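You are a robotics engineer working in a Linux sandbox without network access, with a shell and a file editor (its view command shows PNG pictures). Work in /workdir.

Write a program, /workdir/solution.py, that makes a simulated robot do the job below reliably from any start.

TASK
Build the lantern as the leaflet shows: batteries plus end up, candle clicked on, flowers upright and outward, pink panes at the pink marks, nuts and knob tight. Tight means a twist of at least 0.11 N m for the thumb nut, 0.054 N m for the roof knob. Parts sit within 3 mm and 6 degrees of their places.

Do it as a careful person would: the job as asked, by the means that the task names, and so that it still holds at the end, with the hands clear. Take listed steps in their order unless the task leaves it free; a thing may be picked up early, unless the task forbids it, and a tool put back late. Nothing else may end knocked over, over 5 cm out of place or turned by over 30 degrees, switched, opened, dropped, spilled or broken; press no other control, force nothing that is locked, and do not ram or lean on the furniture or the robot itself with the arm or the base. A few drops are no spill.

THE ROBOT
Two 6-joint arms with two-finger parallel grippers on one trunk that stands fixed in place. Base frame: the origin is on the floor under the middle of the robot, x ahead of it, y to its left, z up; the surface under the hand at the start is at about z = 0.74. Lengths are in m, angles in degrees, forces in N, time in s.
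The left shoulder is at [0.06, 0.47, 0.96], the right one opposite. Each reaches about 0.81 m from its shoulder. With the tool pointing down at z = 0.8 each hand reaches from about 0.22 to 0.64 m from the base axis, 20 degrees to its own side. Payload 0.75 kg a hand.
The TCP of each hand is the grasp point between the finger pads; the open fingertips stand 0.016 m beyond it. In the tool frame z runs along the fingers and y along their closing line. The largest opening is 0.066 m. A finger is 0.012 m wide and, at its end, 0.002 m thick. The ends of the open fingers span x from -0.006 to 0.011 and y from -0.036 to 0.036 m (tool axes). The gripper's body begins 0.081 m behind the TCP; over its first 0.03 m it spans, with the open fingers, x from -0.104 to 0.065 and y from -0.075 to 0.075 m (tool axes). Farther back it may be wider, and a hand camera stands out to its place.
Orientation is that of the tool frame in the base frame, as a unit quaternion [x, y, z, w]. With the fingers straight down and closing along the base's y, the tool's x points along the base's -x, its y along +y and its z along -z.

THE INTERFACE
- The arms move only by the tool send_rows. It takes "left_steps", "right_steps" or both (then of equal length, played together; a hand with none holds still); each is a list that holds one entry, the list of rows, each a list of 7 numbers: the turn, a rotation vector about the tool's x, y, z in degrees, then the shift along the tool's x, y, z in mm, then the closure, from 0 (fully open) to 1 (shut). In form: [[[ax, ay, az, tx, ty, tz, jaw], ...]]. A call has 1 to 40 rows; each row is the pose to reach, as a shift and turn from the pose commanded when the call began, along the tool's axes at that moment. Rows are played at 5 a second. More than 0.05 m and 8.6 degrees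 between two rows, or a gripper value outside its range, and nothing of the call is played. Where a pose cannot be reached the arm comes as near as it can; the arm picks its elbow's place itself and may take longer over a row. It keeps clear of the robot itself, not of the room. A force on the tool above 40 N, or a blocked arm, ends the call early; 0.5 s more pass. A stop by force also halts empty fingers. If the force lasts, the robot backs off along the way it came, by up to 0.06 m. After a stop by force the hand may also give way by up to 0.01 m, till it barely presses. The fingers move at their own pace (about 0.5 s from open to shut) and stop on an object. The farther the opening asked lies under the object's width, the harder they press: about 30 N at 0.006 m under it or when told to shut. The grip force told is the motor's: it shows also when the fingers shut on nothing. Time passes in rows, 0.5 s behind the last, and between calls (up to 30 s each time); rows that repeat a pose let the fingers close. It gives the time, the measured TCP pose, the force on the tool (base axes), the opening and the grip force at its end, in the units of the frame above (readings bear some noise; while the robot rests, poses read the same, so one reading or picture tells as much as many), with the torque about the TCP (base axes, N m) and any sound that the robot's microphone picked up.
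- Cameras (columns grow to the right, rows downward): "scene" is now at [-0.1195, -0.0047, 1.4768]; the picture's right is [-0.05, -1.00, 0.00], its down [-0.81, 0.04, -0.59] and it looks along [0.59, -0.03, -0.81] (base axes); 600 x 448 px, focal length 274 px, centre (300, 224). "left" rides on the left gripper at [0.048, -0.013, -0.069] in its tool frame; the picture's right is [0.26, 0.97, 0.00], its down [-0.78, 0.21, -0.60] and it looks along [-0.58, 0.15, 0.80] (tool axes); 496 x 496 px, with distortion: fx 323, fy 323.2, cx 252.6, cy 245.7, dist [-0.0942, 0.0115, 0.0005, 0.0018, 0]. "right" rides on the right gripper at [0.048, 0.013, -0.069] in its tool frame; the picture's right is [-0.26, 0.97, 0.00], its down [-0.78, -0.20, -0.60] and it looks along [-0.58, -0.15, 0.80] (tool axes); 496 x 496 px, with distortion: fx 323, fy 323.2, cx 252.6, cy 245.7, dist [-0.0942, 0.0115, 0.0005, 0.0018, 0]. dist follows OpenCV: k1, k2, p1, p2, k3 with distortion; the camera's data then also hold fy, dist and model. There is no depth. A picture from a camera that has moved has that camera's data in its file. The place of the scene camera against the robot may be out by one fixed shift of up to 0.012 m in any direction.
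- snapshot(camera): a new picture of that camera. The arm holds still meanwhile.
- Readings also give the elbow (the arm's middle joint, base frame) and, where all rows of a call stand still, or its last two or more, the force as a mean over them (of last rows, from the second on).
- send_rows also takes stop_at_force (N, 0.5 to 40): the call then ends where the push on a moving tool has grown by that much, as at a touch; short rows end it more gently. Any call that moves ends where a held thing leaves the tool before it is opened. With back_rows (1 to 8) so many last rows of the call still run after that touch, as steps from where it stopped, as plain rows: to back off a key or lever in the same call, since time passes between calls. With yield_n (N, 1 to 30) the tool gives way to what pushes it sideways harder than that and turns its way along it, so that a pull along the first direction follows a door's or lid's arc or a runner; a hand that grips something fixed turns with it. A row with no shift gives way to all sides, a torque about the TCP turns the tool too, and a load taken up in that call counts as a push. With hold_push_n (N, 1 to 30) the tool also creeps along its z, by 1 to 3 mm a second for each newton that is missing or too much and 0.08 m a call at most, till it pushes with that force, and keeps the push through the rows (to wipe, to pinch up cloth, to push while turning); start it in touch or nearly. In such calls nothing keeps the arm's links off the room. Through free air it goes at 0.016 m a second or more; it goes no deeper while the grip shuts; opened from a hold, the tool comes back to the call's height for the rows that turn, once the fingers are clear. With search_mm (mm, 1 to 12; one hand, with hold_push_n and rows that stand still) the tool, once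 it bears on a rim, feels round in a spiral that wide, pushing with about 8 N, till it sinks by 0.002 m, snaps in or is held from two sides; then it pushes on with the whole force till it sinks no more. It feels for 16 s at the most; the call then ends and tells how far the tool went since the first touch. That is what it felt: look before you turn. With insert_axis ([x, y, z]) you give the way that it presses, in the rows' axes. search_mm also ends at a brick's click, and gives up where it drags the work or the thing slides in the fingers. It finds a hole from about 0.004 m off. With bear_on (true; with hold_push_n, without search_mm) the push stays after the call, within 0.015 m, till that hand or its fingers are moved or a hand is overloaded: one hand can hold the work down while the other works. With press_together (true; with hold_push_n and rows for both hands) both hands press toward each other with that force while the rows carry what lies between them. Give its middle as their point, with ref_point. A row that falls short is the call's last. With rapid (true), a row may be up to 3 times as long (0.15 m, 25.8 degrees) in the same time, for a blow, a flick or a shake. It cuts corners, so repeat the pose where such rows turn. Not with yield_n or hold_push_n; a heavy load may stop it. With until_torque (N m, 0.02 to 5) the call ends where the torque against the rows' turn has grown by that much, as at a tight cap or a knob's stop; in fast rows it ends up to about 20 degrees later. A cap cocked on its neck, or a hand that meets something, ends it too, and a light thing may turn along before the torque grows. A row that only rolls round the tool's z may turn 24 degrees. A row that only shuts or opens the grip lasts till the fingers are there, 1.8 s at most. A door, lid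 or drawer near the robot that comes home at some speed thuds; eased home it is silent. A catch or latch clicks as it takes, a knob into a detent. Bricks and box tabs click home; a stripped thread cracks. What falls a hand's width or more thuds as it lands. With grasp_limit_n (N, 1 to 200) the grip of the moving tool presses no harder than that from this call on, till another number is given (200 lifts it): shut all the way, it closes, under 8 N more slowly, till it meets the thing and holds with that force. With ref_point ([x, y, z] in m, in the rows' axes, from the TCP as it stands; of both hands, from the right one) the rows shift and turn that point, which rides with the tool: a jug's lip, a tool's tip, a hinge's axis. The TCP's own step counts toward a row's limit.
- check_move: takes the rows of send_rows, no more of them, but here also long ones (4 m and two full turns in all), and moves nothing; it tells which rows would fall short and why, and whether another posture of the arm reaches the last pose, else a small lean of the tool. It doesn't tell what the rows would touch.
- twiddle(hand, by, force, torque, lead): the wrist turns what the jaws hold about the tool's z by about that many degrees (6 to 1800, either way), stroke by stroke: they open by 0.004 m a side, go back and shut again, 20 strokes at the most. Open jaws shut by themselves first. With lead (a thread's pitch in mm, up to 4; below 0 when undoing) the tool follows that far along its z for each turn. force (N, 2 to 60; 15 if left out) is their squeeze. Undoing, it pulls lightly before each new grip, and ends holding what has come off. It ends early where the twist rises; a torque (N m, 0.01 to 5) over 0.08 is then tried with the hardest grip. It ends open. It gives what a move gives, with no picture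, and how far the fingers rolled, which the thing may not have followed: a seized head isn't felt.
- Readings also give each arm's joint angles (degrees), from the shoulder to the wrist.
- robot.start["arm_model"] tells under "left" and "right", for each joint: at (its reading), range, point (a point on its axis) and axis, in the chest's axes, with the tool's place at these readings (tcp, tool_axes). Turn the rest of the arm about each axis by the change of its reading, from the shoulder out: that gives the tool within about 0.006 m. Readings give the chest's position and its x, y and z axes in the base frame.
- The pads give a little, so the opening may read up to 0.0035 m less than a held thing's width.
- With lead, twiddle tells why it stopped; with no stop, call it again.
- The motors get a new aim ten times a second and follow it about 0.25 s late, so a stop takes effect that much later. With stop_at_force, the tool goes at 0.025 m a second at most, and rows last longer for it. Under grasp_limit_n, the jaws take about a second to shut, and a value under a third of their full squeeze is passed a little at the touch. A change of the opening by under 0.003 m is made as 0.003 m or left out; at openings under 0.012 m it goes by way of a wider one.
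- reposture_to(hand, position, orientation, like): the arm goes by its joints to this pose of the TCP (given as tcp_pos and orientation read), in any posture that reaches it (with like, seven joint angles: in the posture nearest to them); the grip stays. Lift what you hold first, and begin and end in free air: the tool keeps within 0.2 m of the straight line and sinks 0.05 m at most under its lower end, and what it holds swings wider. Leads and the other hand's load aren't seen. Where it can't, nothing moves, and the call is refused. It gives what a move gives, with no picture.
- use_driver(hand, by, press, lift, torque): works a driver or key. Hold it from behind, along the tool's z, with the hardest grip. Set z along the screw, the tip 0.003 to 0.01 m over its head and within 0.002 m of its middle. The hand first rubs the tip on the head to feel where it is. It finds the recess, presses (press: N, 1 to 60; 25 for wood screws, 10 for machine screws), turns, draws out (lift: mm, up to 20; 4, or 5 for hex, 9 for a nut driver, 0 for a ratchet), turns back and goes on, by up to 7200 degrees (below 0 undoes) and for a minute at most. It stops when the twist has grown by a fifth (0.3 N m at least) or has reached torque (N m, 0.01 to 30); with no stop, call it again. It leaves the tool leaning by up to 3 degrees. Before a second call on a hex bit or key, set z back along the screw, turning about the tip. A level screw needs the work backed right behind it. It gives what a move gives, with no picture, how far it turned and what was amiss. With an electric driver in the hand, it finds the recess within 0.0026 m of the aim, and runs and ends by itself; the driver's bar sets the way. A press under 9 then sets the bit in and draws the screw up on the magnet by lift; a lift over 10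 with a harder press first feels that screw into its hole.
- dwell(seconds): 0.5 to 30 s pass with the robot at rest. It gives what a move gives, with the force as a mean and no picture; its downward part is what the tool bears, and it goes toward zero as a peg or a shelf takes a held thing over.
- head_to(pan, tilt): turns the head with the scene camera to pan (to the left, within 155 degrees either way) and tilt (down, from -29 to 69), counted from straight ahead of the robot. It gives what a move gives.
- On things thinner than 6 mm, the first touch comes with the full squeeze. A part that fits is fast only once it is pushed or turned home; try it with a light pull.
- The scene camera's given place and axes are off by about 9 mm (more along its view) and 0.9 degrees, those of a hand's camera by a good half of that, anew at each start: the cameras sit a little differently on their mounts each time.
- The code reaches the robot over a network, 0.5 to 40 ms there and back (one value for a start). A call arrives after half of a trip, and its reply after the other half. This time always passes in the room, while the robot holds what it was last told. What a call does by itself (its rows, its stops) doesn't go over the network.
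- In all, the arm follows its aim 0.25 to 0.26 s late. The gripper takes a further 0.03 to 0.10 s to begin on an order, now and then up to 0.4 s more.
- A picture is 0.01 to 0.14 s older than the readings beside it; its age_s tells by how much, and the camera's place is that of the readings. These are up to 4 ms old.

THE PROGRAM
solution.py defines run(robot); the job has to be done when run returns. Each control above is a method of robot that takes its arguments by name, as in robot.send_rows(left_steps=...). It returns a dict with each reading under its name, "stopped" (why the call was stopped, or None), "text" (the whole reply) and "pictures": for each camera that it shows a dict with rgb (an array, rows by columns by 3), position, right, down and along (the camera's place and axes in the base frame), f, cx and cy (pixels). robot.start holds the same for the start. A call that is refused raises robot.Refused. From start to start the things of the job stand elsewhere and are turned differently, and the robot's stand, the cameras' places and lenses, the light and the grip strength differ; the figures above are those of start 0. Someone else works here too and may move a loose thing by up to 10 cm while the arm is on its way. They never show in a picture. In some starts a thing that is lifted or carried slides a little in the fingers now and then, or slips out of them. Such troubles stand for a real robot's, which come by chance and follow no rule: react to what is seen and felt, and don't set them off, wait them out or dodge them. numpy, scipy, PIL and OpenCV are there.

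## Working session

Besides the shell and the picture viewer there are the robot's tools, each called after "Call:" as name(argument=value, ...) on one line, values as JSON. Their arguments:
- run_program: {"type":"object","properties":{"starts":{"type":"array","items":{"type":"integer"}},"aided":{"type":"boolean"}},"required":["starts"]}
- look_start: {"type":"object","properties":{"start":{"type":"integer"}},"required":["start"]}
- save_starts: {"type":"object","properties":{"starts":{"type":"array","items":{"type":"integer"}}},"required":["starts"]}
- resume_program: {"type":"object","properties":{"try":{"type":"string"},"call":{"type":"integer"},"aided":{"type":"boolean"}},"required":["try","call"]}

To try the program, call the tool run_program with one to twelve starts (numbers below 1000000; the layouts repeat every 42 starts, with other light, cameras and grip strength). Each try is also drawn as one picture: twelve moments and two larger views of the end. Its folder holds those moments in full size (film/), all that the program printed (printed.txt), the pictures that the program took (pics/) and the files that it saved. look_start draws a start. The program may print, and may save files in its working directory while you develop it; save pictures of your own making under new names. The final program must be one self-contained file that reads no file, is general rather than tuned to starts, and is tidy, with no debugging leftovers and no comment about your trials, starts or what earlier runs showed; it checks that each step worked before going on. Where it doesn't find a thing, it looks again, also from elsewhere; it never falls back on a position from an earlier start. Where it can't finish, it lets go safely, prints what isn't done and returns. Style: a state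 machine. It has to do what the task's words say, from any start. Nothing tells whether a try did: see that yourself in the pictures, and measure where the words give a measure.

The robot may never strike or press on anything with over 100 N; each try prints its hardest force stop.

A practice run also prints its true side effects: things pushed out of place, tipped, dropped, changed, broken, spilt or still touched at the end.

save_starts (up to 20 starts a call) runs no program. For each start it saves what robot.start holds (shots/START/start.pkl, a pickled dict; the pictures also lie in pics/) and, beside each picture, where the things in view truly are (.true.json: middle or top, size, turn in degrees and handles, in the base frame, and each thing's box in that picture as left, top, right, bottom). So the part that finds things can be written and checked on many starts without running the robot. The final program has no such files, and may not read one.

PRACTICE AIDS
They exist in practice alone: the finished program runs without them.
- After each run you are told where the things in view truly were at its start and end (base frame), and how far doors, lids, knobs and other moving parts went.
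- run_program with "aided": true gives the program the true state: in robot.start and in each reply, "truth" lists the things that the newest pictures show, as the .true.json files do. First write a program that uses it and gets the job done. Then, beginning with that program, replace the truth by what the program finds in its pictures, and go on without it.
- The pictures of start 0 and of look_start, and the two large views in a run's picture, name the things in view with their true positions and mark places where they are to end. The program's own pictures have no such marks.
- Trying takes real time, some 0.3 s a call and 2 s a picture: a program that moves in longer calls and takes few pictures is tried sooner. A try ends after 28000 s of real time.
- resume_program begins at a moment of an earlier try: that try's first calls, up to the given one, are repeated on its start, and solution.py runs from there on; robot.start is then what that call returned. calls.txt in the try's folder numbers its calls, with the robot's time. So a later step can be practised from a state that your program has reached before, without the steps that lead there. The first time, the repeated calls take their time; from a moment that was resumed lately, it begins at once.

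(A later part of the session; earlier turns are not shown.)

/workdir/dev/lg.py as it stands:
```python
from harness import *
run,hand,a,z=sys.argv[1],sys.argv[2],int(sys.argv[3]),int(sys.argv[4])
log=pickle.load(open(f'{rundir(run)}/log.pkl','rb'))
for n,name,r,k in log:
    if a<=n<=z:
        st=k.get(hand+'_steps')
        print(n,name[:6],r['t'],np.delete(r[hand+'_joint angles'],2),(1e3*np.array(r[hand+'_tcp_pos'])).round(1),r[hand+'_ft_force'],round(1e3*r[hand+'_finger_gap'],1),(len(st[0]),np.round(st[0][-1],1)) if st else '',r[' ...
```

```bash
cd /workdir/src; cat s58_find.py
```

```text
from s57_eyes import *


# ---------------------------------------------------------------- finding loose parts

CELL = 4.0
LOOK_ALIKES = (ROOF,), (FRAME,), (CANDLE,), (POST,), (HOLDER,), (PANES[0],), (PANES[1],), (NUT, KNOB), (BATTERY,)


def clear_of(points, things):
    """Which of the points lie in none of the things."""
    free = np.ones(len(points), bool)
    for shape, T in things:
        local = apply(inverse(T), points)
        for planes, _, middle, radius in shape.solids:
            k = np.flatnonzero(length(local - middle) < radius)
            free[k] &= (local[k] @ planes[:, :3].T + planes[:, 3]).max(1) > 0
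    return free


def find_kit(picture):
    """The kit's pose in the robot's frame, and whether the scene picture bears it out; the picture gets its pose in the kit's frame."""
    group = [(racks_shape(), np.eye(4)), (BASE.shape, np.eye(4))] + [(part.shape, part.pose) for part in racked_parts()]
    fit = Fit([(picture, picture.told, [])], group)
    match = max((fit.solve(pose((x, y, MAT_HEIGHT)), spread((25, 25, 6), (0.7, 0.7, 1.5))) for x in (440, 520) for y in (-90, -10, 70)),
                key=lambda match: match.share)
    picture.camera = inverse(match.pose) @ picture.told
    return pose(np.r_[match.pose[:2, 3], MAT_HEIGHT], rot_z(rot_log(match.pose[:3, :3])[2])), match.share > 0.4


def find_leaflet(picture):
    """The leaflet as things to keep clear of: where the picture shows it, or else wherever it could stand."""
    shape = leaflet_shape()
    fit = Fit([(picture, picture.camera, [])], [(shape, np.eye(4))])
    match = max((fit.solve(pose((195, y, 0), rot_z(yaw * DEG)), spread((25, 35, 0.5), (0.1, 0.5, 5)), 6)
                 for y in (-50, 10, 70) for yaw in (-10, 10)), key=lambda match: match.share)
    note("leaflet", match.share, show(offset(match.pose, np.eye(4))))
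    return [(shape, match.pose)] if match.share > 0.5 else [(shape, pose((165, y, 0))) for y in (-80, 80)]


class Sighting:
    """A guess at what lies somewhere and how, with the share of its edges and of its colours that the pictures bear out."""

    def __init__(self, kind, prior, cov, cost):
        self.kind, self.prior, self.cov, self.cost = kind, prior, cov, cost
        self.pose, self.edges, self.colour, self.views, self.merit = prior, 0.0, 0.0, 0, -1.0

    def take(self, match, colour):
        self.pose, self.edges, self.colour, self.views = match.pose, match.share, colour, int((match.shares > 0.35).sum())
        self.merit = match.merit + 0.4 * colour - self.cost

    @property
    def likely(self):
        return self.edges > 0.42 and self.colour > 0.4 and self.edges + 0.4 * self.colour > 0.7


class Finder:
    """Finds loose parts: colours say where to look, and edges say what lies there and how."""

    def __init__(self, cell, eyes):
        self.cell, self.eyes = cell, eyes
        x, y = np.meshgrid(np.arange(-252, 210, CELL), np.arange(-500, 490, CELL), indexing="ij")
        self.grid, self.grid_size = np.c_[x.ravel(), y.ravel(), 0 * x.ravel()], x.shape

    def floor(self, points):
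        """The height of what is under the points: table, mat, racks or the base's deck."""
        cell, z = self.cell, np.full(len(points), TABLE)
        for solids, T in ((cell.ground[0].solids + cell.racks[0].solids, np.eye(4)), (BASE.shape.solids[:1], cell.base.pose)):
            local = apply(inverse(T), points)[:, :2]
            for _, skin, _, _ in solids:
                over = ((local > skin.min(0)[:2]) & (local < skin.max(0)[:2])).all(1)
                z[over] = np.maximum(z[over], skin[:, 2].max())
        return z

    def blur(self, values, sigma):
        return cv2.GaussianBlur(np.float32(values).reshape(self.grid_size), (0, 0), sigma / CELL).ravel()

    def spots(self, kind, pictures):
        """Places where the pictures show a part's colours and nothing known accounts for them, the best first."""
        size = min(np.ptp(kind.shape.skin, axis=0).min() / 2, 14.0)
        points = self.grid + (self.floor(self.grid) + max(size, 5.0))[:, None] * UP
        votes = np.array([np.max([likeness(rgb, p.mat, colour) * (1, 0.6)[n] for n, colour in enumerate(kind.colours) if colour != "amber"], 0)
                          * p.inside(apply(inverse(p.camera), points)) for p in pictures for rgb in [p.colours(points)]])
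        k = np.flatnonzero((votes.max(0) > 0.35) & clear_of(points + (18, 0, 0), self.cell.leaflet))
        things = self.cell.things()
        seen = np.array([p.shows(points[k], things, -2.5) for p in pictures])
        score = np.zeros(len(points))
        score[k] = (votes[:, k] * seen).sum(0) / (seen.sum(0) + 0.6)
        score = self.blur(score ** 2, 0.55 * size + 1)
        found = []
        while score.max() > 0.04 and len(found) < 12:
            found.append((score.max(), points[score.argmax()]))
            score[length(points - found[-1][1]) < 0.7 * kind.radius + 8] = 0
        return found

    def guesses(self, kind, point):
        """The ways a part may rest near a point: flat, leaning on the mat's edge, or in its stand."""
        reach = 4.5 + 0.2 * kind.radius
        edges = [(np.pi, point[0] - MAT[0]), (0, MAT[1] - point[0]), (-np.pi / 2, point[1] - MAT[2]), (np.pi / 2, MAT[3] - point[1])]
        leaning = [(heading, lean * DEG) for heading, inside in edges if -kind.radius - 5 < inside < 8
                   for lean in ((7, 20, 33) if kind.radius > 20 else (20, 35, 50, 65))]
        for n, rest in enumerate(kind.rests):
            period = 360 // kind.turns if abs(rest[2, 2]) > 0.99 else 360
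            yaws = np.arange(0, period, 30) * DEG if period > 30 else [0.0]
            for yaw, (heading, lean) in itertools.product(yaws, [(0, 0)] + leaning * (n == 0)):
                R = rot_z(heading) @ rot_y(lean) @ rot_z(yaw - heading) @ rest
                skin = (kind.shape.skin - kind.middle) @ R.T + point * (1, 1, 0)
                highest = (self.floor(skin) - skin[:, 2]).max()
                J, tilt = lever(-R @ kind.middle), 6 if lean else 0.8
                cov = J @ spread((reach, reach, 2.5 if lean else 0.6), (tilt, tilt, 10 if len(yaws) > 1 else 0.1)) @ J.T
                for z in {round(highest, 1), round(highest if lean else self.floor(point[None])[0] - skin[:, 2].min(), 1)}:
                    yield Sighting(kind, pose(np.r_[point[:2], z] - R @ kind.middle, R), cov, 0.03 * (lean > 0) + 0.02 * (n > 0))
        for part in racked_parts():
            if part.kind is kind and length((part.middle - point)[:2]) < 50:
                yield Sighting(kind, part.pose, spread((1.5, 4, 0.5), (0.5, 2, 1)), -0.02)

    def painted(self, kind, T, views):
        """The share of a part's visible surface that has its colour; small areas of another colour count more."""
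        right, whole = np.zeros((2, len(kind.colours)))
        for picture, camera, others in views:
            eye = apply(inverse(T), camera[:3, 3])
            for colour, middles, areas in kind.shape.patches:
                sight, n = unit(eye - middles), kind.colours.index(colour)
                weight = np.sum(areas * sight, 1) * (np.sum(unit(areas) * sight, 1) > 0.25) * ~kind.shape.hides(eye, middles + 0.5 * sight)
                points = apply(T, middles[weight > 0])
                weight = weight[weight > 0] * picture.shows(points, others)
                right[n] += weight @ likeness(picture.colours(points), picture.mat, colour)
                whole[n] += weight.sum()
        return (right / np.maximum(whole, 1)) @ whole ** 0.3 / max((whole ** 0.3).sum(), 1)

    def views(self, point, radius, pictures, without):
        """The pieces of the three pictures that show a place best, with the things that may stand in the way."""
        around = point + cuboid(*[(-1, 0, 1)] * 3) * (radius + 12)
        core = point + cuboid((-1, 0, 1), (-1, 0, 1), (0, 1)) * 0.4 * radius
        things = [thing for thing in self.cell.things(without) if thing is not self.cell.ground]
        merits = [p.shows(core, things).mean() ** 2 / length(p.camera[:3, 3] - point) for p in pictures]
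        views = []
        for k in np.argsort(merits)[::-1][:3]:
            if merits[k] > 3e-4:
                piece, eye = pictures[k].cut(around), pictures[k].camera[:3, 3]
                near = [(shape, T) for shape, T in things + piece.hands
                        if shape.hides(apply(inverse(T), eye), apply(inverse(T), around), -0.5 * radius - 5).any()]
                piece.hands = []
                views.append((piece, piece.camera, near))
        return views

    def identify(self, kinds, point, pictures, without=(), hints=()):
        """The best sighting of one of the kinds near a point, or None if no picture shows the place."""
        views, sightings = self.views(point, max(kind.radius for kind in kinds), pictures, without), []
        for kind in kinds if views else ():
            fit = Fit(views, [(kind.shape, np.eye(4))], (0.7, 0.01))
            guesses = [hint for hint in hints if hint.kind is kind] + list(self.guesses(kind, point))
            for guess in guesses:
                match = fit.rough(guess.prior, guess.cov, 1, 600)
                guess.take(match, self.painted(kind, match.pose, views) if match.share > 0.25 else 0.0)
            for guess in sorted(guesses, key=lambda guess: -guess.merit)[:4]:
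                match = fit.finish(guess.pose, guess.prior, guess.cov)
                guess.take(match, self.painted(kind, match.pose, views))
                sightings.append(guess)
        note("  seen", point.round(), [(s.kind.name[-4:], int(100 * s.edges), int(100 * s.colour), s.views, int(angle_between(s.pose[:3, 2], UP) / DEG)) for s in sorted(sightings, key=lambda s: -s.merit)[:4]])
        return max(sightings, key=lambda sighting: sighting.merit, default=None)

    def detect(self, pictures, fresh):
        """Gives a pose to each lost part that two pictures show; returns places in the fresh ones that need a closer look."""
        cell, unsure = self.cell, []
        for group in LOOK_ALIKES:
            lost = [part for part in cell.lost() if part.kind in group]
            for score, point in self.spots(group[0], pictures)[:len(lost) + 7] if lost else ():
                things = cell.things()
                if lost and any(p.shows(point[None] + 2 * UP, things, 0.0)[0] for p in fresh):
                    best = self.identify(group, point, pictures)
                    part = best and best.likely and next((part for part in lost if part.kind is best.kind), None)
                    if part and best.views > 1:
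                        part.pose = best.pose
                        lost.remove(part)
                    elif part or (best and best.colour > 0.65 and score > 0.12):
                        unsure.append((score + bool(part), point, group))
        return [point for _, point, group in sorted(unsure, key=lambda entry: -entry[0]) if any(part.kind in group for part in cell.lost())]

    def watch(self, target, points, elevation, avoid, **options):
        """A picture by the arm on the target's side or else by the other one, or None."""
        cell = self.cell
        for arm in cell.arms[::1 if target[1] + cell.kit[1, 3] > 0 else -1]:
            if not arm.held:
                cell.park(arm.partner)
            picture = self.eyes.watch(arm, target, points, elevation, avoid, **options)
            if picture:
                return picture.cut()
        return None

    def close_looks(self, target, points, elevations, seen_through=()):
        """Pictures of some points from nearby, each from another side."""
        pictures = []
        for elevation in elevations:
            picture = self.watch(target, points, elevation, [target - p.camera[:3, 3] for p in pictures], seen_through=seen_through)
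            pictures += [picture] * bool(picture)
        return pictures

    def search(self, wanted, near=None, pictures=()):
        """Looks over the table, first round the point near, until the wanted parts are all found or nothing is left unseen."""
        cell, pictures, examined, done = self.cell, list(pictures), [], 0
        points = self.grid + (self.floor(self.grid) + 6)[:, None] * UP
        need = (clear_of(points, cell.things()) & (np.abs(points[:, 1]) < 450) & (points[:, 0] < 180)).astype(float)
        if near is not None:
            need *= 1 + 30 * np.exp(-(length((points - near)[:, :2]) / 120) ** 2)
        counted = 0
        for n in range(26):
            for picture in pictures[counted:]:
                need[picture.shows(points, cell.things())] *= 0.25
            counted, target = len(pictures), points[self.blur(need, 55).argmax()]
            weight = need * (length(points - target) < 150)
            marks = points[cell.random.choice(len(points), 50, p=weight / weight.sum())]
            picture = self.watch(target, marks, (78, 58)[n % 2], [], distances=(270, 320))
            pictures += [picture] * bool(picture)
            need[length(points - target) < 50] *= 0.5
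            if n % 2 and (near is not None or n > 4) and len(pictures) > done:
                unsure, done = self.detect(pictures, pictures[done:]), len(pictures)
                for point in [point for point in unsure if all(length(point - old) > 15 for old in examined)][:2]:
                    examined.append(point)
                    pictures += self.close_looks(point, point + ring(0, 0, 2, 14, 8), (60, 45))
                if len(pictures) > done:
                    self.detect(pictures, pictures[done:])
                    done = len(pictures)
                if all(part.pose is not None for part in wanted):
                    break
        note("  searched", n + 1, len(pictures), [part.kind.name for part in cell.lost()])

    def inspect(self, part):
        """Looks at a loose part from two sides and finds its pose anew; if it is not there, it counts as lost."""
        kind, point = part.kind, part.middle
        group = next(group for group in LOOK_ALIKES if kind in group)
        marks = apply(part.pose, kind.shape.skin[::len(kind.shape.skin) // 24 + 1])
        pictures = self.close_looks(point, marks[marks[:, 2] > point[2] - 0.5 * kind.radius], (55, 40), [part])
        J = lever(part.pose[:3, 3] - point)
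        best = self.identify(group, point, pictures, [part], [Sighting(kind, part.pose, J @ spread(2, 4) @ J.T, 0.04)])
        part.pose = None
        if best and best.likely and self.cell.loose(best.kind):
            (part if best.kind is kind else self.cell.loose(best.kind)[0]).pose = best.pose
        return pictures

    def check_seat(self, part, goal, over):
        """The pose of a part that should be at most over above its seat, or None if it is not to be seen there."""
        cell, kind = self.cell, part.kind
        part.pose = shifted(goal.pose, over * UP)
        pictures = [self.eyes.look(arm) for arm in cell.arms if not cell.parked(arm)]
        marks = apply(part.pose, kind.shape.skin[::len(kind.shape.skin) // 40 + 1])
        marks = marks[marks[:, 2] >= np.percentile(marks[:, 2], 65)]
        for closer in (False, True):
            if closer:
                pictures = self.close_looks(marks.mean(0), np.vstack([marks, self.eyes.base_marks()]), (40, 25), [part])
            heights = np.arange(-2, over + (20 if closer else 6), 2.5) if pictures else ()
            matches = [self.eyes.measure(part, pictures, shifted(goal.pose, h * UP), spread(1, 2), 2) for h in heights]
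            match = max(matches, key=lambda match: match.merit, default=None)
            note("  seat", match and (match.shares, show(offset(match.pose, goal.pose))))
            if match and (match.share > 0.35 if closer else (match.shares > 0.45).sum() > 1
                          and length(offset(match.pose, goal.pose)[:3] - over * UP) < 2.2):
                return match.pose
        return None
```

```bash
cd /workdir/runs; sed -n '1,150p' 044_start114/printed.txt | cut -c1-170 | grep -v "^  down\|hover\|entered" | awk 'NR<=200' | tail -115 | grep -v -E "^  seen.*\('(post|pane|ndle|roof| nut|knob|lder)" 
```

```text
  seen [184. -44.  -4.] [('tery', 30, 43, 0, 90), ('tery', 30, 43, 0, 89), ('tery', 29, 42, 0, 89), ('tery', 29, 42, 0, 90)]
  seen [176.  24.  -4.] [('tery', 29, 21, 0, 89), ('tery', 23, 33, 0, 89), ('tery', 25, 23, 0, 89), ('tery', 23, 21, 0, 90)]
  seen [ 188. -100.   -4.] [('tery', 39, 30, 2, 90), ('tery', 37, 32, 2, 89), ('tery', 29, 37, 0, 89), ('tery', 25, 42, 0, 179)]
  seen [ 196. -168.   -4.] [('tery', 53, 32, 3, 90), ('tery', 52, 32, 3, 89), ('tery', 41, 31, 2, 90), ('tery', 35, 35, 2, 90)]
  seen [168.  68.  -4.] [('tery', 28, 46, 1, 0), ('tery', 32, 31, 1, 90), ('tery', 34, 25, 1, 89), ('tery', 30, 25, 1, 90)]
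  seen [184. -72.  -4.] [('tery', 34, 34, 2, 89), ('tery', 25, 31, 0, 179), ('tery', 24, 24, 0, 89), ('tery', 17, 27, 0, 90)]
  seen [ 192. -140.   -4.] [('tery', 49, 38, 3, 90), ('tery', 50, 32, 3, 89), ('tery', 42, 16, 3, 90), ('tery', 28, 34, 0, 90)]
  seen [184. -44.  -4.] [('tery', 30, 43, 0, 90), ('tery', 30, 43, 0, 89), ('tery', 29, 42, 0, 89), ('tery', 29, 42, 0, 90)]
  seen [176.  24.  -4.] [('tery', 29, 21, 0, 89), ('tery', 23, 33, 0, 89), ('tery', 25, 23, 0, 89), ('tery', 23, 21, 0, 90)]
  seen [ 192. -112.   -4.] [('tery', 35, 35, 1, 89), ('tery', 35, 33, 2, 89), ('tery', 35, 35, 2, 90), ('tery', 35, 33, 2, 89)]
  seen [164. 128.  -4.] [('tery', 25, 46, 1, 89), ('tery', 22, 46, 1, 90), ('tery', 25, 32, 0, 90), ('tery', 24, 25, 0, 90)]
  seen [ 196. -172.   -4.] [('tery', 56, 35, 3, 90), ('tery', 42, 16, 3, 90), ('tery', 40, 1, 2, 89), ('tery', 40, 0, 2, 90)]
  seen [ 204. -216.   -4.] [('tery', 49, 37, 3, 89), ('tery', 44, 35, 3, 90), ('tery', 40, 35, 3, 90), ('tery', 40, 31, 3, 89)]
  seen [184. -72.  -4.] [('tery', 27, 34, 1, 90), ('tery', 23, 37, 0, 89), ('tery', 25, 13, 0, 179), ('tery', 29, 0, 0, 0)]
  seen [184. -44.  -4.] [('tery', 27, 42, 1, 90), ('tery', 21, 47, 0, 0), ('tery', 23, 41, 0, 179), ('tery', 25, 18, 0, 89)]
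  seen [ 192. -140.   -4.] [('tery', 45, 33, 3, 89), ('tery', 45, 35, 3, 90), ('tery', 44, 35, 3, 90), ('tery', 45, 33, 3, 89)]
  seen [ 192. -112.   -4.] [('tery', 26, 20, 1, 90), ('tery', 24, 25, 0, 90), ('tery', 30, 0, 1, 90), ('tery', 23, 0, 1, 90)]
  seen [176.  24.  -4.] [('tery', 29, 21, 0, 89), ('tery', 23, 33, 0, 89), ('tery', 25, 23, 0, 89), ('tery', 23, 21, 0, 90)]
  seen [164. 128.  -4.] [('tery', 25, 46, 1, 89), ('tery', 22, 46, 1, 90), ('tery', 25, 32, 0, 90), ('tery', 24, 25, 0, 90)]
  seen [ 196. -176.   -4.] [('tery', 55, 35, 3, 90), ('tery', 53, 32, 3, 89), ('tery', 42, 16, 3, 90), ('tery', 40, 0, 2, 89)]
  seen [184. -48.  -4.] [('tery', 35, 43, 2, 90), ('tery', 35, 36, 2, 89), ('tery', 27, 39, 0, 89), ('tery', 27, 37, 1, 89)]
  seen [ 192. -140.   -4.] [('tery', 40, 29, 2, 89), ('tery', 40, 29, 2, 89), ('tery', 30, 42, 1, 90), ('tery', 29, 34, 0, 89)]
  seen [ 192. -112.   -4.] [('tery', 25, 51, 1, 90), ('tery', 24, 39, 1, 90), ('tery', 24, 34, 1, 89), ('tery', 21, 1, 1, 0)]
  seen [188. -84.  -4.] [('tery', 37, 43, 3, 89), ('tery', 28, 42, 0, 89), ('tery', 30, 40, 1, 90), ('tery', 30, 29, 1, 89)]
  seen [176.  24.  -4.] [('tery', 29, 21, 0, 89), ('tery', 23, 33, 0, 89), ('tery', 25, 23, 0, 89), ('tery', 23, 21, 0, 90)]
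  seen [164. 128.  -4.] [('tery', 26, 41, 1, 89), ('tery', 24, 43, 1, 90), ('tery', 31, 7, 2, 0), ('tery', 32, 9, 2, 179)]
  seen [168.  84.  -4.] [('tery', 24, 41, 1, 89), ('tery', 26, 32, 1, 89), ('tery', 24, 32, 1, 179), ('tery', 26, 28, 0, 90)]
  seen [ 208. -220.   -4.] [('tery', 35, 39, 2, 90), ('tery', 35, 39, 2, 90), ('tery', 35, 29, 2, 89), ('tery', 25, 55, 1, 90)]
  seen [184. -48.  -4.] [('tery', 35, 43, 2, 90), ('tery', 35, 36, 2, 89), ('tery', 27, 39, 0, 89), ('tery', 27, 37, 1, 89)]
  seen [ 192. -140.   -4.] [('tery', 40, 29, 2, 89), ('tery', 40, 29, 2, 89), ('tery', 30, 42, 1, 90), ('tery', 29, 34, 0, 89)]
  seen [ 208. -224.   -4.] [('tery', 26, 53, 1, 90), ('tery', 29, 42, 1, 179), ('tery', 26, 40, 1, 0), ('tery', 27, 40, 1, 89)]
  seen [ 192. -112.   -4.] [('tery', 25, 51, 1, 90), ('tery', 24, 39, 1, 90), ('tery', 24, 34, 1, 89), ('tery', 21, 1, 1, 0)]
  seen [188. -84.  -4.] [('tery', 37, 43, 3, 89), ('tery', 28, 42, 0, 89), ('tery', 30, 40, 1, 90), ('tery', 30, 29, 1, 89)]
  seen [176.  24.  -4.] [('tery', 26, 38, 1, 89), ('tery', 30, 19, 0, 90), ('tery', 22, 31, 0, 179), ('tery', 23, 8, 0, 0)]
  seen [164. 128.  -4.] [('tery', 26, 41, 1, 89), ('tery', 24, 43, 1, 90), ('tery', 31, 7, 2, 0), ('tery', 32, 9, 2, 179)]
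  seen [168.  84.  -4.] [('tery', 26, 48, 1, 0), ('tery', 24, 32, 1, 179), ('tery', 20, 19, 0, 90), ('tery', 24, 0, 1, 89)]
  seen [184. -48.  -4.] [('tery', 33, 42, 2, 89), ('tery', 32, 37, 2, 89), ('tery', 36, 19, 1, 89), ('tery', 33, 19, 2, 90)]
  seen [ 192. -112.   -4.] [('tery', 40, 52, 2, 90), ('tery', 31, 33, 0, 90), ('tery', 27, 37, 1, 90), ('tery', 27, 38, 2, 90)]
  seen [ 192. -140.   -4.] [('tery', 30, 43, 2, 90), ('tery', 25, 46, 1, 89), ('tery', 27, 39, 2, 90), ('tery', 27, 37, 1, 89)]
  seen [184. -76.  -4.] [('tery', 30, 41, 2, 89), ('tery', 31, 38, 2, 90), ('tery', 29, 21, 2, 89), ('tery', 29, 0, 2, 89)]
  seen [176.  24.  -4.] [('tery', 26, 38, 1, 89), ('tery', 30, 19, 0, 90), ('tery', 22, 31, 0, 179), ('tery', 23, 8, 0, 0)]
  seen [184. -48.  -4.] [('tery', 33, 42, 2, 89), ('tery', 32, 37, 2, 89), ('tery', 36, 19, 1, 89), ('tery', 33, 19, 2, 90)]
  seen [184. -48.  -4.] [('tery', 36, 17, 2, 89), ('tery', 25, 43, 1, 90), ('tery', 27, 34, 0, 90), ('tery', 26, 35, 0, 90)]
  seen [176.  24.  -4.] [('tery', 35, 41, 1, 90), ('tery', 36, 36, 2, 89), ('tery', 36, 11, 2, 90), ('tery', 36, 11, 2, 89)]
  seen [164. 128.  -4.] [('tery', 39, 37, 2, 178), ('tery', 40, 3, 2, 0), ('tery', 26, 42, 0, 90), ('tery', 26, 19, 0, 89)]
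  seen [168.  84.  -4.] [('tery', 26, 48, 1, 0), ('tery', 24, 32, 1, 179), ('tery', 20, 19, 0, 90), ('tery', 24, 0, 1, 89)]
  searched 26 32 ['battery']
[135] choose 
  time 306 cpu 63
[135] inspect battery holder
[143] plan battery holder
  chain 6.65 hand_over right 0.0
[143] pick battery holder
  before grasp 0.72 321 [-0.87 -0.19  0.05  0.3   0.37 -0.24]
  approach miss [1.23 0.09 0.59]
  gap 21.1 of 21.8
  in hand [0.57] [ 0.07  0.18 -0.46 -0.59 -0.28  0.48] wide [{'r': 91, 'b': None}] [-0.02  0.02 -0.01]
[152] plan battery holder
  chain 6.35 hand_over  0.0
[152] hand_over battery holder
  in hand [0.64 0.81] [-0.44 -0.3   0.2   0.31  0.51 -0.01] wide [{'r': 81, 'b': 65}, {'r': None, 'b': None}] [-0.01  0.01 -0.01]
  approach miss [ 0.12  0.54 -0.85]
  gap 20.8 of 21.8
  in hand [0.71 0.82] [-0.29  0.29 -0.07 -0.13 -0.28 -0.11] wide [{'r': None, 'b': None}, {'r': 70, 'b': 65}] [-0.01  0.01 -0.01]
[167] plan battery holder
  chain 1.55 place left 0.0
[167] place battery holder
  in hand [0.67 0.71] [ 0.44 -0.01  0.1   0.16 -0.28  0.18] wide [{'r': None, 'b': 79}, {'r': None, 'b': 68}] [-0.06  0.11 -0.  ]
[183] verify battery holder
  seat (array([0.63, 0.8 ]), array([-0.73, -0.82,  0.49, -0.4 , -0.25,  1.18]))
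  seated [-0.73 -0.82  0.49 -0.4  -0.25  1.18] base [ 1.25  0.61 -0.79]
[185] advance battery holder
[185] choose 
  time 412 cpu 71
[185] inspect battery
  seen [  51. -275.   25.] [('tery', 78, 79, 2, 0), ('tery', 78, 79, 2, 0), ('tery', 75, 21, 2, 179), ('tery', 34, 48, 1, 90)]
[193] plan battery
  chain 2.4 place right 24
[193] pick battery
  before grasp 0.75 67 [-0.37 -0.42 -0.02 -0.46 -0.29 -0.  ]
  approach miss [ 0.14 -0.58  0.52]
  gap 12.6 of 14.0
  in hand [0.7] [-0.65  0.01  0.08 -0.82 -0.38  0.29] wide [{'r': None, 'b': None}] [ 1.09  0.6  -0.76]
[202] plan battery
  chain 1.31 place right 24
[202] place battery
  in hand [0.7  0.74] [-1.   -0.18 -0.55  0.02  1.41  0.02] wide [{'r': None, 'b': 72}, {'r': 76, 'b': 51}] [ 0.33  0.37 -0.57]
[220] verify battery
  seat (array([0.7 , 0.96]), array([-0.57,  0.11, -0.11, -0.13, -0.  , -0.  ]))
  seated [-0.57  0.11 -0.11 -0.13 -0.   -0.  ] base [-0.18 -0.09  0.01]
[222] advance battery
[222] choose 
  time 491 cpu 75
Trouble: found no battery
[222] recover 
[222] search 
  seen [124. 164.  -4.] [('tery', 68, 64, 3, 0), ('tery', 61, 68, 3, 0), ('tery', 63, 16, 3, 179), ('tery', 41, 39, 2, 13)]
  searched 6 6 []
[249] choose 
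  time 525 cpu 80
[249] inspect battery
  seen [124. 165.  14.] [('tery', 73, 80, 2, 0), ('tery', 72, 81, 2, 0), ('tery', 70, 20, 2, 179), ('tery', 37, 59, 2, 4)]
[257] plan battery
  errands ['corner post']
[257] choose battery
  time 539 cpu 81
[257] inspect corner post
[263] plan corner post
[263] pick corner post
  before grasp 0.92 61 [ 0.42  0.39  0.05 -0.04 -0.    1.35]
  approach miss [-0.66  0.38 -0.41]
  gap 21.1 of 22.0
  in hand [0.85] [-0.63  0.18  0.59  1.1   0.36  0.01] wide [{'r': None, 'b': None}] [-0.11 -0.09 -0.  ]
```

```bash
cd /workdir/runs; sed -n '444,470p' 044_start110/printed.txt | cut -c1-190; sed -n '528,556p' 044_start98/printed.txt | cut -c1-190; cd ../dev; python lg.py 044_start110 right 1028 1042 | cut -c1-200;  python lg.py 044_start98 left 1048 1062 | cut -c1-200
```

```text
[940] screw thumb nut
  stroke right 382.5 150.0 0.0
  height 5.82 creep [ 0.67 -0.96] pull [-0.64  0.25] aside [-1.28  1.2 ] [ 2.68  6.77 -6.69]
  height 5.32 creep [ 0.9  -1.59] pull [-1.29  1.2 ] aside [-1.24  0.25] [ 3.15  4.94 -6.39]
  height 4.52 creep [ 0.43 -0.96] pull [-1.47  1.75] aside [-1.72  1.68] [ 3.16  3.87 -6.22]
  height 3.89 creep [ 0.55 -0.87] pull [-1.71  2.18] aside [-1.75  1.28] [ 3.52  2.8  -6.05]
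  height 3.24 creep [ 0.15 -0.66] pull [-1.64  2.43] aside [-1.57  0.24] [ 3.97  2.11 -5.98]
  height 2.31 creep [-0.94 -0.77] pull [-0.82  2.72] aside [-0.91 -0.37] [ 3.36  1.66 -6.4 ]
  height 1.47 creep [0.95 0.14] pull [-1.4   2.35] aside [-0.99 -0.11] [ 4.01  1.59 -5.95]
  height 1.43 creep [-0.18 -0.69] pull [-1.14  2.6 ] aside [-0.75 -0.63] [ 3.69  0.85 -6.26]
   !! call 1035 stopped: stopped in row 19 (right hand): the held thing left the tool; the commanded pose is now the measured one
Trouble: the turning hand was stopped
[1035] recover thumb nut
[1038] verify thumb nut
  seat (array([0.41, 0.7 ]), array([-0.32, -0.39,  0.15, -0.49,  0.24, -0.07]))
  seat (array([0.84, 0.57]), array([ 0.01, -0.05,  0.21,  0.59,  0.04,  0.  ]))
  seated [ 0.01 -0.05  0.21  0.59  0.04  0.  ] base [10.1   3.77 -1.17]
[1050] screw thumb nut
  stroke right 465.0 142.5 10.0
  twist [0.   0.22 0.28 0.35 0.25] idle [-0.02  0.06 -0.02 -0.03 -0.05] height 0.17 [10.37  3.01 -0.81]
  twist [0.   0.15 0.26 0.31 0.29] idle [-0.02  0.06 -0.02 -0.03 -0.05] height 0.08 [10.59  2.98 -0.73]
[1087] advance thumb nut
[1087] choose 
  time 3833 cpu 119
[1087] inspect thumb nut
  seen [-120. -306.    7.] [(' nut', 83, 96, 2, 0), (' nut', 83, 96, 2, 0), (' nut', 41, 85, 1, 179), (' nut', 34, 86, 1, 89)]
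[1096] plan thumb nut
  slid [-27.72  11.48   0.  ] [-11.46  -3.45  -1.63]
[932] screw thumb nut
[932] slide thumb nut
  approach miss [-0.15  1.89 -0.25]
  slid [-27.72  11.48   0.  ] [-11.6   -2.75  -1.85]
[945] screw thumb nut
  stroke left 345.0 52.5 40.0
  height 5.79 creep [0.08 2.72] pull [-1.26 -1.  ] aside [-1.31  1.07] [-10.99  -1.08  -1.05]
  height 4.97 creep [0.87 4.08] pull [-3.08 -3.1 ] aside [-1.19  1.83] [-9.51  2.57 -0.61]
  height 4.55 creep [1.74 1.55] pull [-5.4  -3.37] aside [-1.2   1.43] [-8.14  4.48 -1.02]
  height 3.72 creep [1.01 1.  ] pull [-7.03 -3.37] aside [-1.19  1.31] [-6.8   6.23 -1.32]
Trouble: the turning hand missed its grip
[1056] recover thumb nut
   !! call 1057 stopped: stopped in row 1 (left hand): the held thing left the tool; the commanded pose is now the measured one
[1059] verify thumb nut
  seat (array([0.7, 0.6]), array([-0.56, -0.79,  3.28,  0.97,  0.19, -0.01]))
  seat (array([0.78, 0.76]), array([-0.69, -0.65,  2.66, -0.26,  0.19,  0.  ]))
  seated [-0.69 -0.65  2.66 -0.26  0.19  0.  ] base [-6.91 13.13  3.27]
[1072] screw thumb nut
  stroke left 352.5 67.5 40.0
  height 2.67 creep [0.09 0.38] pull [-1.56 -0.43] aside [ 1.82 -1.74] [-7.12 13.7   3.43]
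  height 1.9 creep [-2.77  9.16] pull [-0.86 -7.32] aside [ 1.76 -1.81] [-6.53 19.47  7.24]
  height 1.44 creep [ 2.09 -0.56] pull [-3.65 -6.71] aside [ 1.35 -1.72] [-5.7  19.57  6.56]
  height 0.59 creep [-1.03  1.62] pull [-3.62 -7.13] aside [ 2.09 -0.76] [-5.46 21.08  7.  ]
  twist [ 0.   -0.03  0.04  0.    0.01 -0.03 -0.01 -0.05 -0.02  0.01 -0.01] idle [ 0.   -0.   -0.03  0.02  0.  ] height 0.59 [-4.56 21.05  6.57]
  twist [ 0.    0.03 -0.03  0.01 -0.02 -0.03 -0.05 -0.02  0.01 -0.01  0.01] idle [ 0.   -0.   -0.03  0.02  0.  ] height 0.42 [-4.82 21.02  6.58]
  twist [ 0.    0.04  0.02  0.05  0.03  0.01 -0.03  0.01  0.01  0.04  0.08] idle [ 0.   -0.   -0.03  0.02  0.  ] height 0.26 [-4.53 21.66  6.94]
  twist [ 0.    0.06  0.04  0.02  0.04 -0.03  0.02  0.07  0.13  0.1   0.25] idle [ 0.   -0.   -0.03  0.02  0.  ] height 0.24 [-4.14 21.85  6.73]
  twist [0.   0.02 0.04 0.13 0.17 0.23 0.25 0.24] idle [ 0.   -0.   -0.03  0.02  0.  ] height 0.27 [-3.64 22.16  6.55]
1029 send_r 1771.9 [34.4 49.  40.4 -1.  89.5 12. ] [ 531.5 -151.5  915.6] [-8.9, -5.5, -0.4] 33.9 (23, array([   1.5,    0.1, -150.1,    4.1,    4.3,    9.8,    0.5])) 
1030 send_r 1774.0 [34.4 49.2 39.9 -0.8 89.7 11.7] [ 532.  -150.3  916.2] [0.3, 0.2, 1.8] 22.0 (3, array([-0.,  0.,  0.,  0., -0.,  0.,  1.])) 
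1031 send_r 1779.2 [ 34.5  46.6  45.2  -1.   86.9 161.4] [ 526.2 -153.9  913.9] [10.5, 6.9, 0.9] 22.0 (23, array([ -1.5,  -0.1, 150.1,   6. ,   1.2,  -9.6,   1. ])) 
1032 send_r 1780.3 [ 34.5  46.6  45.3  -0.8  86.9 161.9] [ 525.4 -153.5  913.3] [10.5, 6.0, -0.2] 33.9 (2, array([-0. , -0. , -0. ,  0. ,  0. ,  0. ,  0.5])) 
1033 send_r 1785.4 [34.5 49.3 40.4 -1.  89.4 12.3] [ 531.1 -150.   912.3] [6.1, 3.8, 2.1] 33.9 (23, array([   1.5,    0.1, -150.1,    4.6,    3.4,    9.7,    0.5])) 
1034 send_r 1787.5 [34.5 49.3 40.2 -0.9 89.8 11.9] [ 530.9 -150.8  913.5] [-1.8, -1.3, 1.5] 22.0 (3, array([ 0., -0., -0., -0.,  0., -0.,  1.])) 
1035 send_r 1792.4 [ 33.3  46.8  44.2  -1.6  88.  137. ] [ 533.7 -165.5  916.9] [-9.4, -5.5, -0.6] 0.0 (23, array([ -1.5,  -0.1, 150.1,   5.9,   0.6,  -9.6,   1. ])) stopped in row 19 (right hand): th
1036 send_r 1793.1 [ 33.3  46.8  44.1  -1.6  88.  137. ] [ 533.7 -165.5  916.9] [-0.6, -0.3, 1.2] 0.0 (1, array([-0., -0.,  0.,  0.,  0.,  0.,  1.])) 
1037 send_r 1794.3 [ 33.3  46.9  44.1  -1.6  88.  137. ] [ 533.7 -165.5  916.8] [-1.7, -1.1, 0.3] 34.1 (2, array([-0. , -0. ,  0. ,  0. ,  0. ,  0. ,  0.5])) 
1038 send_r 1796.0 [ 33.3  47.3  39.3  -1.6  92.3 137. ] [ 534.6 -165.4  937.5] [-10.3, -6.7, -2.5] 34.1 (6, array([  0.4,  -0.4,   0.1,   0.3,   1.2, -20.4,   0.5])) 
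1042 send_r 1804.6 [ 33.3  47.5  39.1  -1.6  92.4 137. ] [ 534.8 -165.   937.3] [-6.5, -4.6, -0.6] 34.1  
1048 send_r 1746.5 [ 46.6  51.9  43.2 -22.   50.6  39.6] [572.5  11.6 918. ] [-5.7, 6.6, 0.6] 22.3 (3, array([-0., -0.,  0.,  0.,  0.,  0.,  1.])) 
1049 send_r 1749.2 [ 36.   51.9  43.1  26.2  50.7 -40.2] [574.3  11.8 922. ] [-12.7, 11.6, 0.6] 21.8 (11, array([31.3, -0.7, 38.2, -2.4, -1.4, -2.8,  1. ])) 
1050 send_r 1750.3 [ 36.6  52.   43.1  26.7  50.4 -40.4] [569.9   5.2 923.5] [-0.1, 0.0, 1.1] 33.7 (2, array([-0. ,  0. ,  0. , -0. ,  0. ,  0. ,  0.5])) 
1051 send_r 1752.6 [ 46.9  52.3  42.4 -21.6  51.   39.2] [571.1   8.1 918. ] [-10.4, 10.6, -0.2] 33.7 (9, array([-31.3,   0.7, -38.2,   3. ,   0.8,   2.3,   0.5])) 
1052 send_r 1754.9 [ 46.5  52.8  41.6 -22.2  51.3  39.4] [575.9  11.7 917.7] [-0.7, 3.8, -0.9] 20.6 (3, array([-0., -0.,  0.,  0.,  0., -0.,  1.])) 
1053 send_r 1757.7 [ 36.1  52.1  43.   26.4  50.5 -40.4] [574.2  10.1 922.1] [-9.8, 8.8, -0.6] 19.6 (11, array([31.3, -0.7, 38.2, -2.3, -1.2, -2.9,  1. ])) 
1054 send_r 1758.8 [ 36.5  52.2  42.7  26.4  50.8 -40.4] [570.6   6.1 922.1] [-6.4, 5.6, -0.9] 33.3 (2, array([-0. ,  0. ,  0. , -0. ,  0. ,  0. ,  0.5])) 
1055 send_r 1761.2 [ 46.7  52.6  41.8 -21.5  51.5  38.8] [572.1   9.5 917.8] [-9.2, 11.9, 0.1] 33.5 (9, array([-31.3,   0.7, -38.2,   2.8,  -0. ,   2.5,   0.5])) 
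1056 send_r 1763.6 [ 46.3  52.9  41.2 -22.1  51.6  39.3] [578.1  13.6 918.5] [3.3, -0.6, 2.9] 17.7 (3, array([ 0.,  0.,  0., -0., -0.,  0.,  1.])) 
1057 send_r 1765.1 [ 46.3  53.3  38.2 -21.2  54.1  37.7] [578.9  12.4 929.8] [-8.7, 10.1, -1.6] 0.0 (1, array([ -0.5,  -0.5,  -0.4, -11.5,   8.5,  -2.3,   1. ])) stopped in row 1 (left hand): the held
1058 send_r 1766.2 [ 46.3  53.4  38.2 -21.6  53.6  38. ] [580.4  12.3 929.8] [5.3, -4.4, 1.8] 34.0 (2, array([ 0. , -0. ,  0. , -0. ,  0. , -0. ,  0.5])) 
1059 send_r 1768.0 [ 46.3  53.2  34.4 -20.1  57.8  35.5] [578.2  12.6 950.6] [-10.7, 10.5, -2.4] 34.0 (6, array([ -0.1,   0.5,   0.5, -13.1,  -1.6, -14.7,   0.5])) 
```

```bash
cd /workdir/dev; cp -r ../src src_bak4; ls ../runs/044_start86/look0[56]* | head -30 | xargs -n1 basename | tr '\n' ' '; cat ../src/s57_eyes.py | sed -n '1,189p'
```

```text
look0500r.pkl look0506l.pkl look0507r.pkl look0513r.pkl look0514l.pkl look0519r.pkl look0521l.pkl look0535l.pkl look0536r.pkl look0541r.pkl look0544r.pkl look0550l.pkl look0556l.pkl look0561r.pkl look0563l.pkl look0581l.pkl look0582r.pkl look0588l.pkl look0591l.pkl look0595l.pkl look0600l.pkl look0605r.pkl look0607l.pkl look0621r.pkl look0622l.pkl look0635r.pkl look0636l.pkl look0650r.pkl look0651l.pkl look0664r.pkl from s55_cell import *


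# ---------------------------------------------------------------- looking with the hands' cameras

def base_doubt(shift, turn):
    """The covariance of the unknowns that comes from the base alone, for a move in mm and degrees."""
    return np.diag(np.r_[np.zeros(36), shift, shift, turn * DEG] ** 2)


class Eyes:
    """Takes pictures, and by them keeps both arms' calibration and the base's place up to date (a Kalman filter)."""

    def __init__(self, cell):
        self.cell = cell
        self.cov = np.diag(np.r_[Calibration.DOUBT, Calibration.DOUBT, 0, 0, 0] ** 2) + base_doubt(3, 1.5)
        self.looks, self.misses = dict.fromkeys(HANDS, 0), 0
        self.mats = dict.fromkeys(HANDS, np.array([125.0, 135, 145]))

    def columns(self, arm):
        return slice(0, 18) if arm.hand == "left" else slice(18, 36)

    @property
    def base_lost(self):
        """Whether the last pictures that should have shown the base did not."""
        return self.misses > 1

    def disturb(self, shift=2.0):
        """The base lies loose on the mat, and may have been moved."""
        self.cov += base_doubt(shift, 0.5 * shift)

    def update(self, H, S, found, info):
        """Takes in a fit whose prior S came from the unknowns by H; without info only the estimate moves."""
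        gain = self.cov @ H.T @ np.linalg.inv(S)
        x = gain @ found
        if info is not None:
            self.cov = self.cov - gain @ (S - np.linalg.inv(np.linalg.inv(S) + info)) @ gain.T
            self.cov = (self.cov + self.cov.T) / 2
        for arm in self.cell.arms:
            arm.cal.adjust(x[self.columns(arm)])
        self.move_base(x[36:])

    def move_base(self, x):
        """Shifts the base and all that is built on it by x[:2], and turns it by x[2]."""
        move = nudged(self.cell.base.pose, np.r_[x[:2], 0, 0, 0, x[2]]) @ inverse(self.cell.base.pose)
        for part in self.cell.parts:
            if part.built:
                part.pose = move @ part.pose

    def see_fingers(self, arm, picture):
        """The fingers' edges tell where the camera sits on the tool."""
        H = np.zeros((6, 39))
        H[:, self.columns(arm)][:, 12:] = -lever(-arm.cal.mount[:3, 3])
        S = H @ self.cov @ H.T + spread(0.3, 0.02)
        match = Fit([(picture, arm.cal.mount, [])], [(finger_edges(arm.gap), np.eye(4))]).solve(np.eye(4), S)
        if match.share > 0.55:
            self.update(H, S, offset(match.pose, np.eye(4)), match.info)

    def match_landmark(self, arm, picture, landmark, cov):
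        """Fits "base", "racks" or the whole "kit" in the camera's frame; returns the match, and H and S for an update."""
        cell, C = self.cell, arm.cal.camera(arm.q)
        group = {"racks": [cell.racks], "base": [(p.shape, p.pose) for p in cell.parts if p.built and p.kind in (BASE, FRAME)],
                 "kit": [cell.racks] + [(p.shape, p.pose) for p in cell.parts if p.pose is not None and not cell.holder(p)]}[landmark]
        back = inverse(C)
        H = np.zeros((6, 39))
        H[:, self.columns(arm)] = -arm.cal.slopes(arm.q)
        if landmark == "base":
            H[:, 36:] = lever(C[:3, 3] - cell.base.pose[:3, 3])[:, [0, 1, 5]]
        H = turned(back[:3, :3]) @ H
        S = H @ cov @ H.T + spread(0.35, 0.09) * (25 if landmark == "kit" else 1)
        others = [t for t in cell.things() if t is not cell.ground and all(t[1] is not T for _, T in group)]
        others += [t for a in cell.arms for t in cell.burden(a)]
        fit = Fit([(picture, np.eye(4), [(s, back @ T) for s, T in others])], [(s, back @ T) for s, T in group])
        return fit.solve(np.eye(4), S, 12 if np.trace(S[:3, :3]) > 100 else 3), H, S

    def see_landmark(self, arm, picture, landmark, doubt=0.0, least=0.42):
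        """Fits a landmark, with a doubt added to that of the unknowns.

        Returns the share of edges found, or None if too few are in sight; from a share of least on, the fit is taken in.
        """
        cell, cov = self.cell, self.cov + doubt
        for rough in (True, False):
            match, H, S = self.match_landmark(arm, picture, landmark, cov)
            if match.count < (60 if np.trace(S[:3, :3]) < 100 else 200):
                return None
            if match.share < least:
                return match.share
            found, camera = offset(match.pose, np.eye(4)), arm.cal.camera(arm.q) @ inverse(match.pose)
            rough, base = rough and length(found[3:]) > DEG, cell.base.pose
            self.cov = cov
            self.update(H, S, found, None if rough else match.info)
            if not rough:
                picture.camera = cell.base.pose @ inverse(base) @ camera if landmark == "base" else camera
                return match.share

    def find_base(self, arm, picture):
        """Looks for a base that is not where it was, ever farther off and at ever greater turns; returns the share of edges found, or 0."""
        base, camera = self.cell.base, arm.cal.camera(arm.q)
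        before = base.pose
        tries = [(8, 0, 0, 0), (35, 0, 0, 0)] + [(20, 0, 0, turn) for turn in (-9, 9, -18, 18)]
        tries += [(25, *move) for move in itertools.product((0, -70, 70), (0, -70, 70), (0, -15, 15, -30, 30))] * self.base_lost
        for shift, x, y, turn in tries:
            self.move_base(np.array([x, y, turn * DEG]))
            match = self.match_landmark(arm, picture, "base", self.cov + base_doubt(shift, 3))[0]
            if match.count > 200 and match.share > 0.36:
                self.move_base(offset(camera @ match.pose @ inverse(camera) @ base.pose, base.pose)[[0, 1, 5]])
                share = self.see_landmark(arm, picture, "base", base_doubt(3, 1.5), 0.55) or 0
                if share > 0.55:
                    return share
            self.move_base(offset(before, base.pose)[[0, 1, 5]])
        return 0.0

    def look(self, arm, picture=None):
        """Takes a picture with an arm's camera and finds where it was taken from."""
        cell = self.cell
        picture = picture or cell.snapshot(arm.hand)
        if not arm.held and self.looks[arm.hand] < 5:
            self.see_fingers(arm, picture)
        columns = np.arange(39)[self.columns(arm)]
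        self.cov[columns[6:12], columns[6:12]] += (0.008 * DEG) ** 2
        picture.camera = arm.cal.camera(arm.q)
        picture.hands = [t for a in cell.arms for t in cell.burden(a, cell.parts)]
        shares = picture.shares
        if self.looks[arm.hand] < 3:
            shares["kit"] = self.see_landmark(arm, picture, "kit")
        if self.looks[arm.hand] or (shares["kit"] or 0) > 0.42:
            shares.update((landmark, self.see_landmark(arm, picture, landmark)) for landmark in ("racks", "base"))
        if shares.get("base") is not None:
            if shares["base"] < 0.42:
                shares["base"] = max(shares["base"], self.find_base(arm, picture))
            self.misses = 0 if shares["base"] > 0.42 else self.misses + int(shares["base"] < 0.25)
        self.looks[arm.hand] += int((shares.get("base") or 0) > 0.5)
        picture.mat = self.see_mat(arm, picture)
        return picture

    def see_mat(self, arm, picture):
        """The colour of the bare mat, in this picture if it shows enough of it."""
        x, y = combinations(np.arange(MAT[0] + 15, MAT[1] - 10, 20), np.arange(MAT[2] + 15, MAT[3] - 10, 20))
        points = np.c_[x, y, 0 * x + 1]
        points = points[picture.shows(points, self.cell.things() + [t for arm in self.cell.arms for t in self.cell.burden(arm)], -0.5)]
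        if len(points) > 40:
            self.mats[arm.hand] = np.median(picture.colours(points), axis=0)
        return self.mats[arm.hand]

    def viewpoints(self, arm, target, points, distances, elevation, avoid, seen_through, reserved):
        """Free postures from which the camera, aimed at the target, sees most points, not along the lines to avoid."""
        cell = self.cell
        heading, dip, roll, distance = combinations(np.arange(0, 360, 20) * DEG, np.arange(10, 90, 12) * DEG,
                                                    np.arange(0, 360, 30) * DEG, distances)
        R = aimed(heading, np.pi / 2 - dip, roll)
        sight = R[..., 2]
        cameras = pose(target - distance[:, None] * sight, R @ rot_x(-14 * DEG))
        q = arm.cal.joints(cameras @ inverse(arm.cal.mount))
        cost = 2.5 * np.abs(dip - elevation * DEG) + 0.25 * np.abs(q - arm.aim).sum(1) + 0.002 * distance
        for line in avoid:
            cost += 3 * np.abs(sight @ unit(line)) ** 2
        order = np.flatnonzero(joint_room(q) > 3 * DEG)
        order = order[np.argsort(cost[order])]
        things, found = cell.things(seen_through) + cell.burden(arm.partner, seen_through), []
        for batch in np.array_split(order, len(order) // 40 + 1):
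            if not len(batch) or len(found) > 100 or (len(found) > 5 and cost[batch[0]] > min(found)[0]):
                break
            for k in batch[cell.room(arm, q[batch], 22.0, reserved) >= 22]:
                eye, Q = cameras[k, :3, 3], apply(inverse(cameras[k]), points)
                hidden = np.abs(Q[:, :2]).max(1) > 0.75 * Q[:, 2]
                for shape, T in things + [(arm.shape, arm.cal.tool(q[k])), (FOREARM_SHAPE, arm.cal.forearm(q[k]))]:
                    hidden |= shape.hides(apply(inverse(T), eye), apply(inverse(T), points - 2 * sight[k]))
                found.append((cost[k] + 8 * hidden.mean(), k))
        return [q[k] for _, k in sorted(found)]

    def watch(self, arm, target, points, elevation=30, avoid=(), seen_through=(), distances=(160, 210, 270), reserved=()):
        """Takes a picture of the points from a good place, if the hand is free and finds one."""
        if arm.held:
            return None
        self.cell.open_hand(arm, WIDEST)
        postures = self.viewpoints(arm, np.asarray(target, float), np.asarray(points, float), distances, elevation, avoid, seen_through, reserved)
        for q in postures[:2] + postures[2:20:4]:
            if self.cell.try_going(arm, q):
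                return self.look(arm)
        return None

    def base_marks(self):
        return apply(self.cell.base.pose, np.vstack([square(0, 0, DECK + 1, 150, 150), ring(0, 0, DECK + 1, 70, 4)]))

    def measure(self, part, pictures, prior, cov, keep=3):
        """Fits a part's pose to pictures."""
        others = [thing for thing in self.cell.things([part]) if thing is not self.cell.ground]
        slack = 0.3, 1 / length(np.ptp(part.shape.skin, axis=0))
        return Fit([(p, p.camera, others + p.hands) for p in pictures], [(part.shape, np.eye(4))], slack).solve(prior, cov, keep)
```

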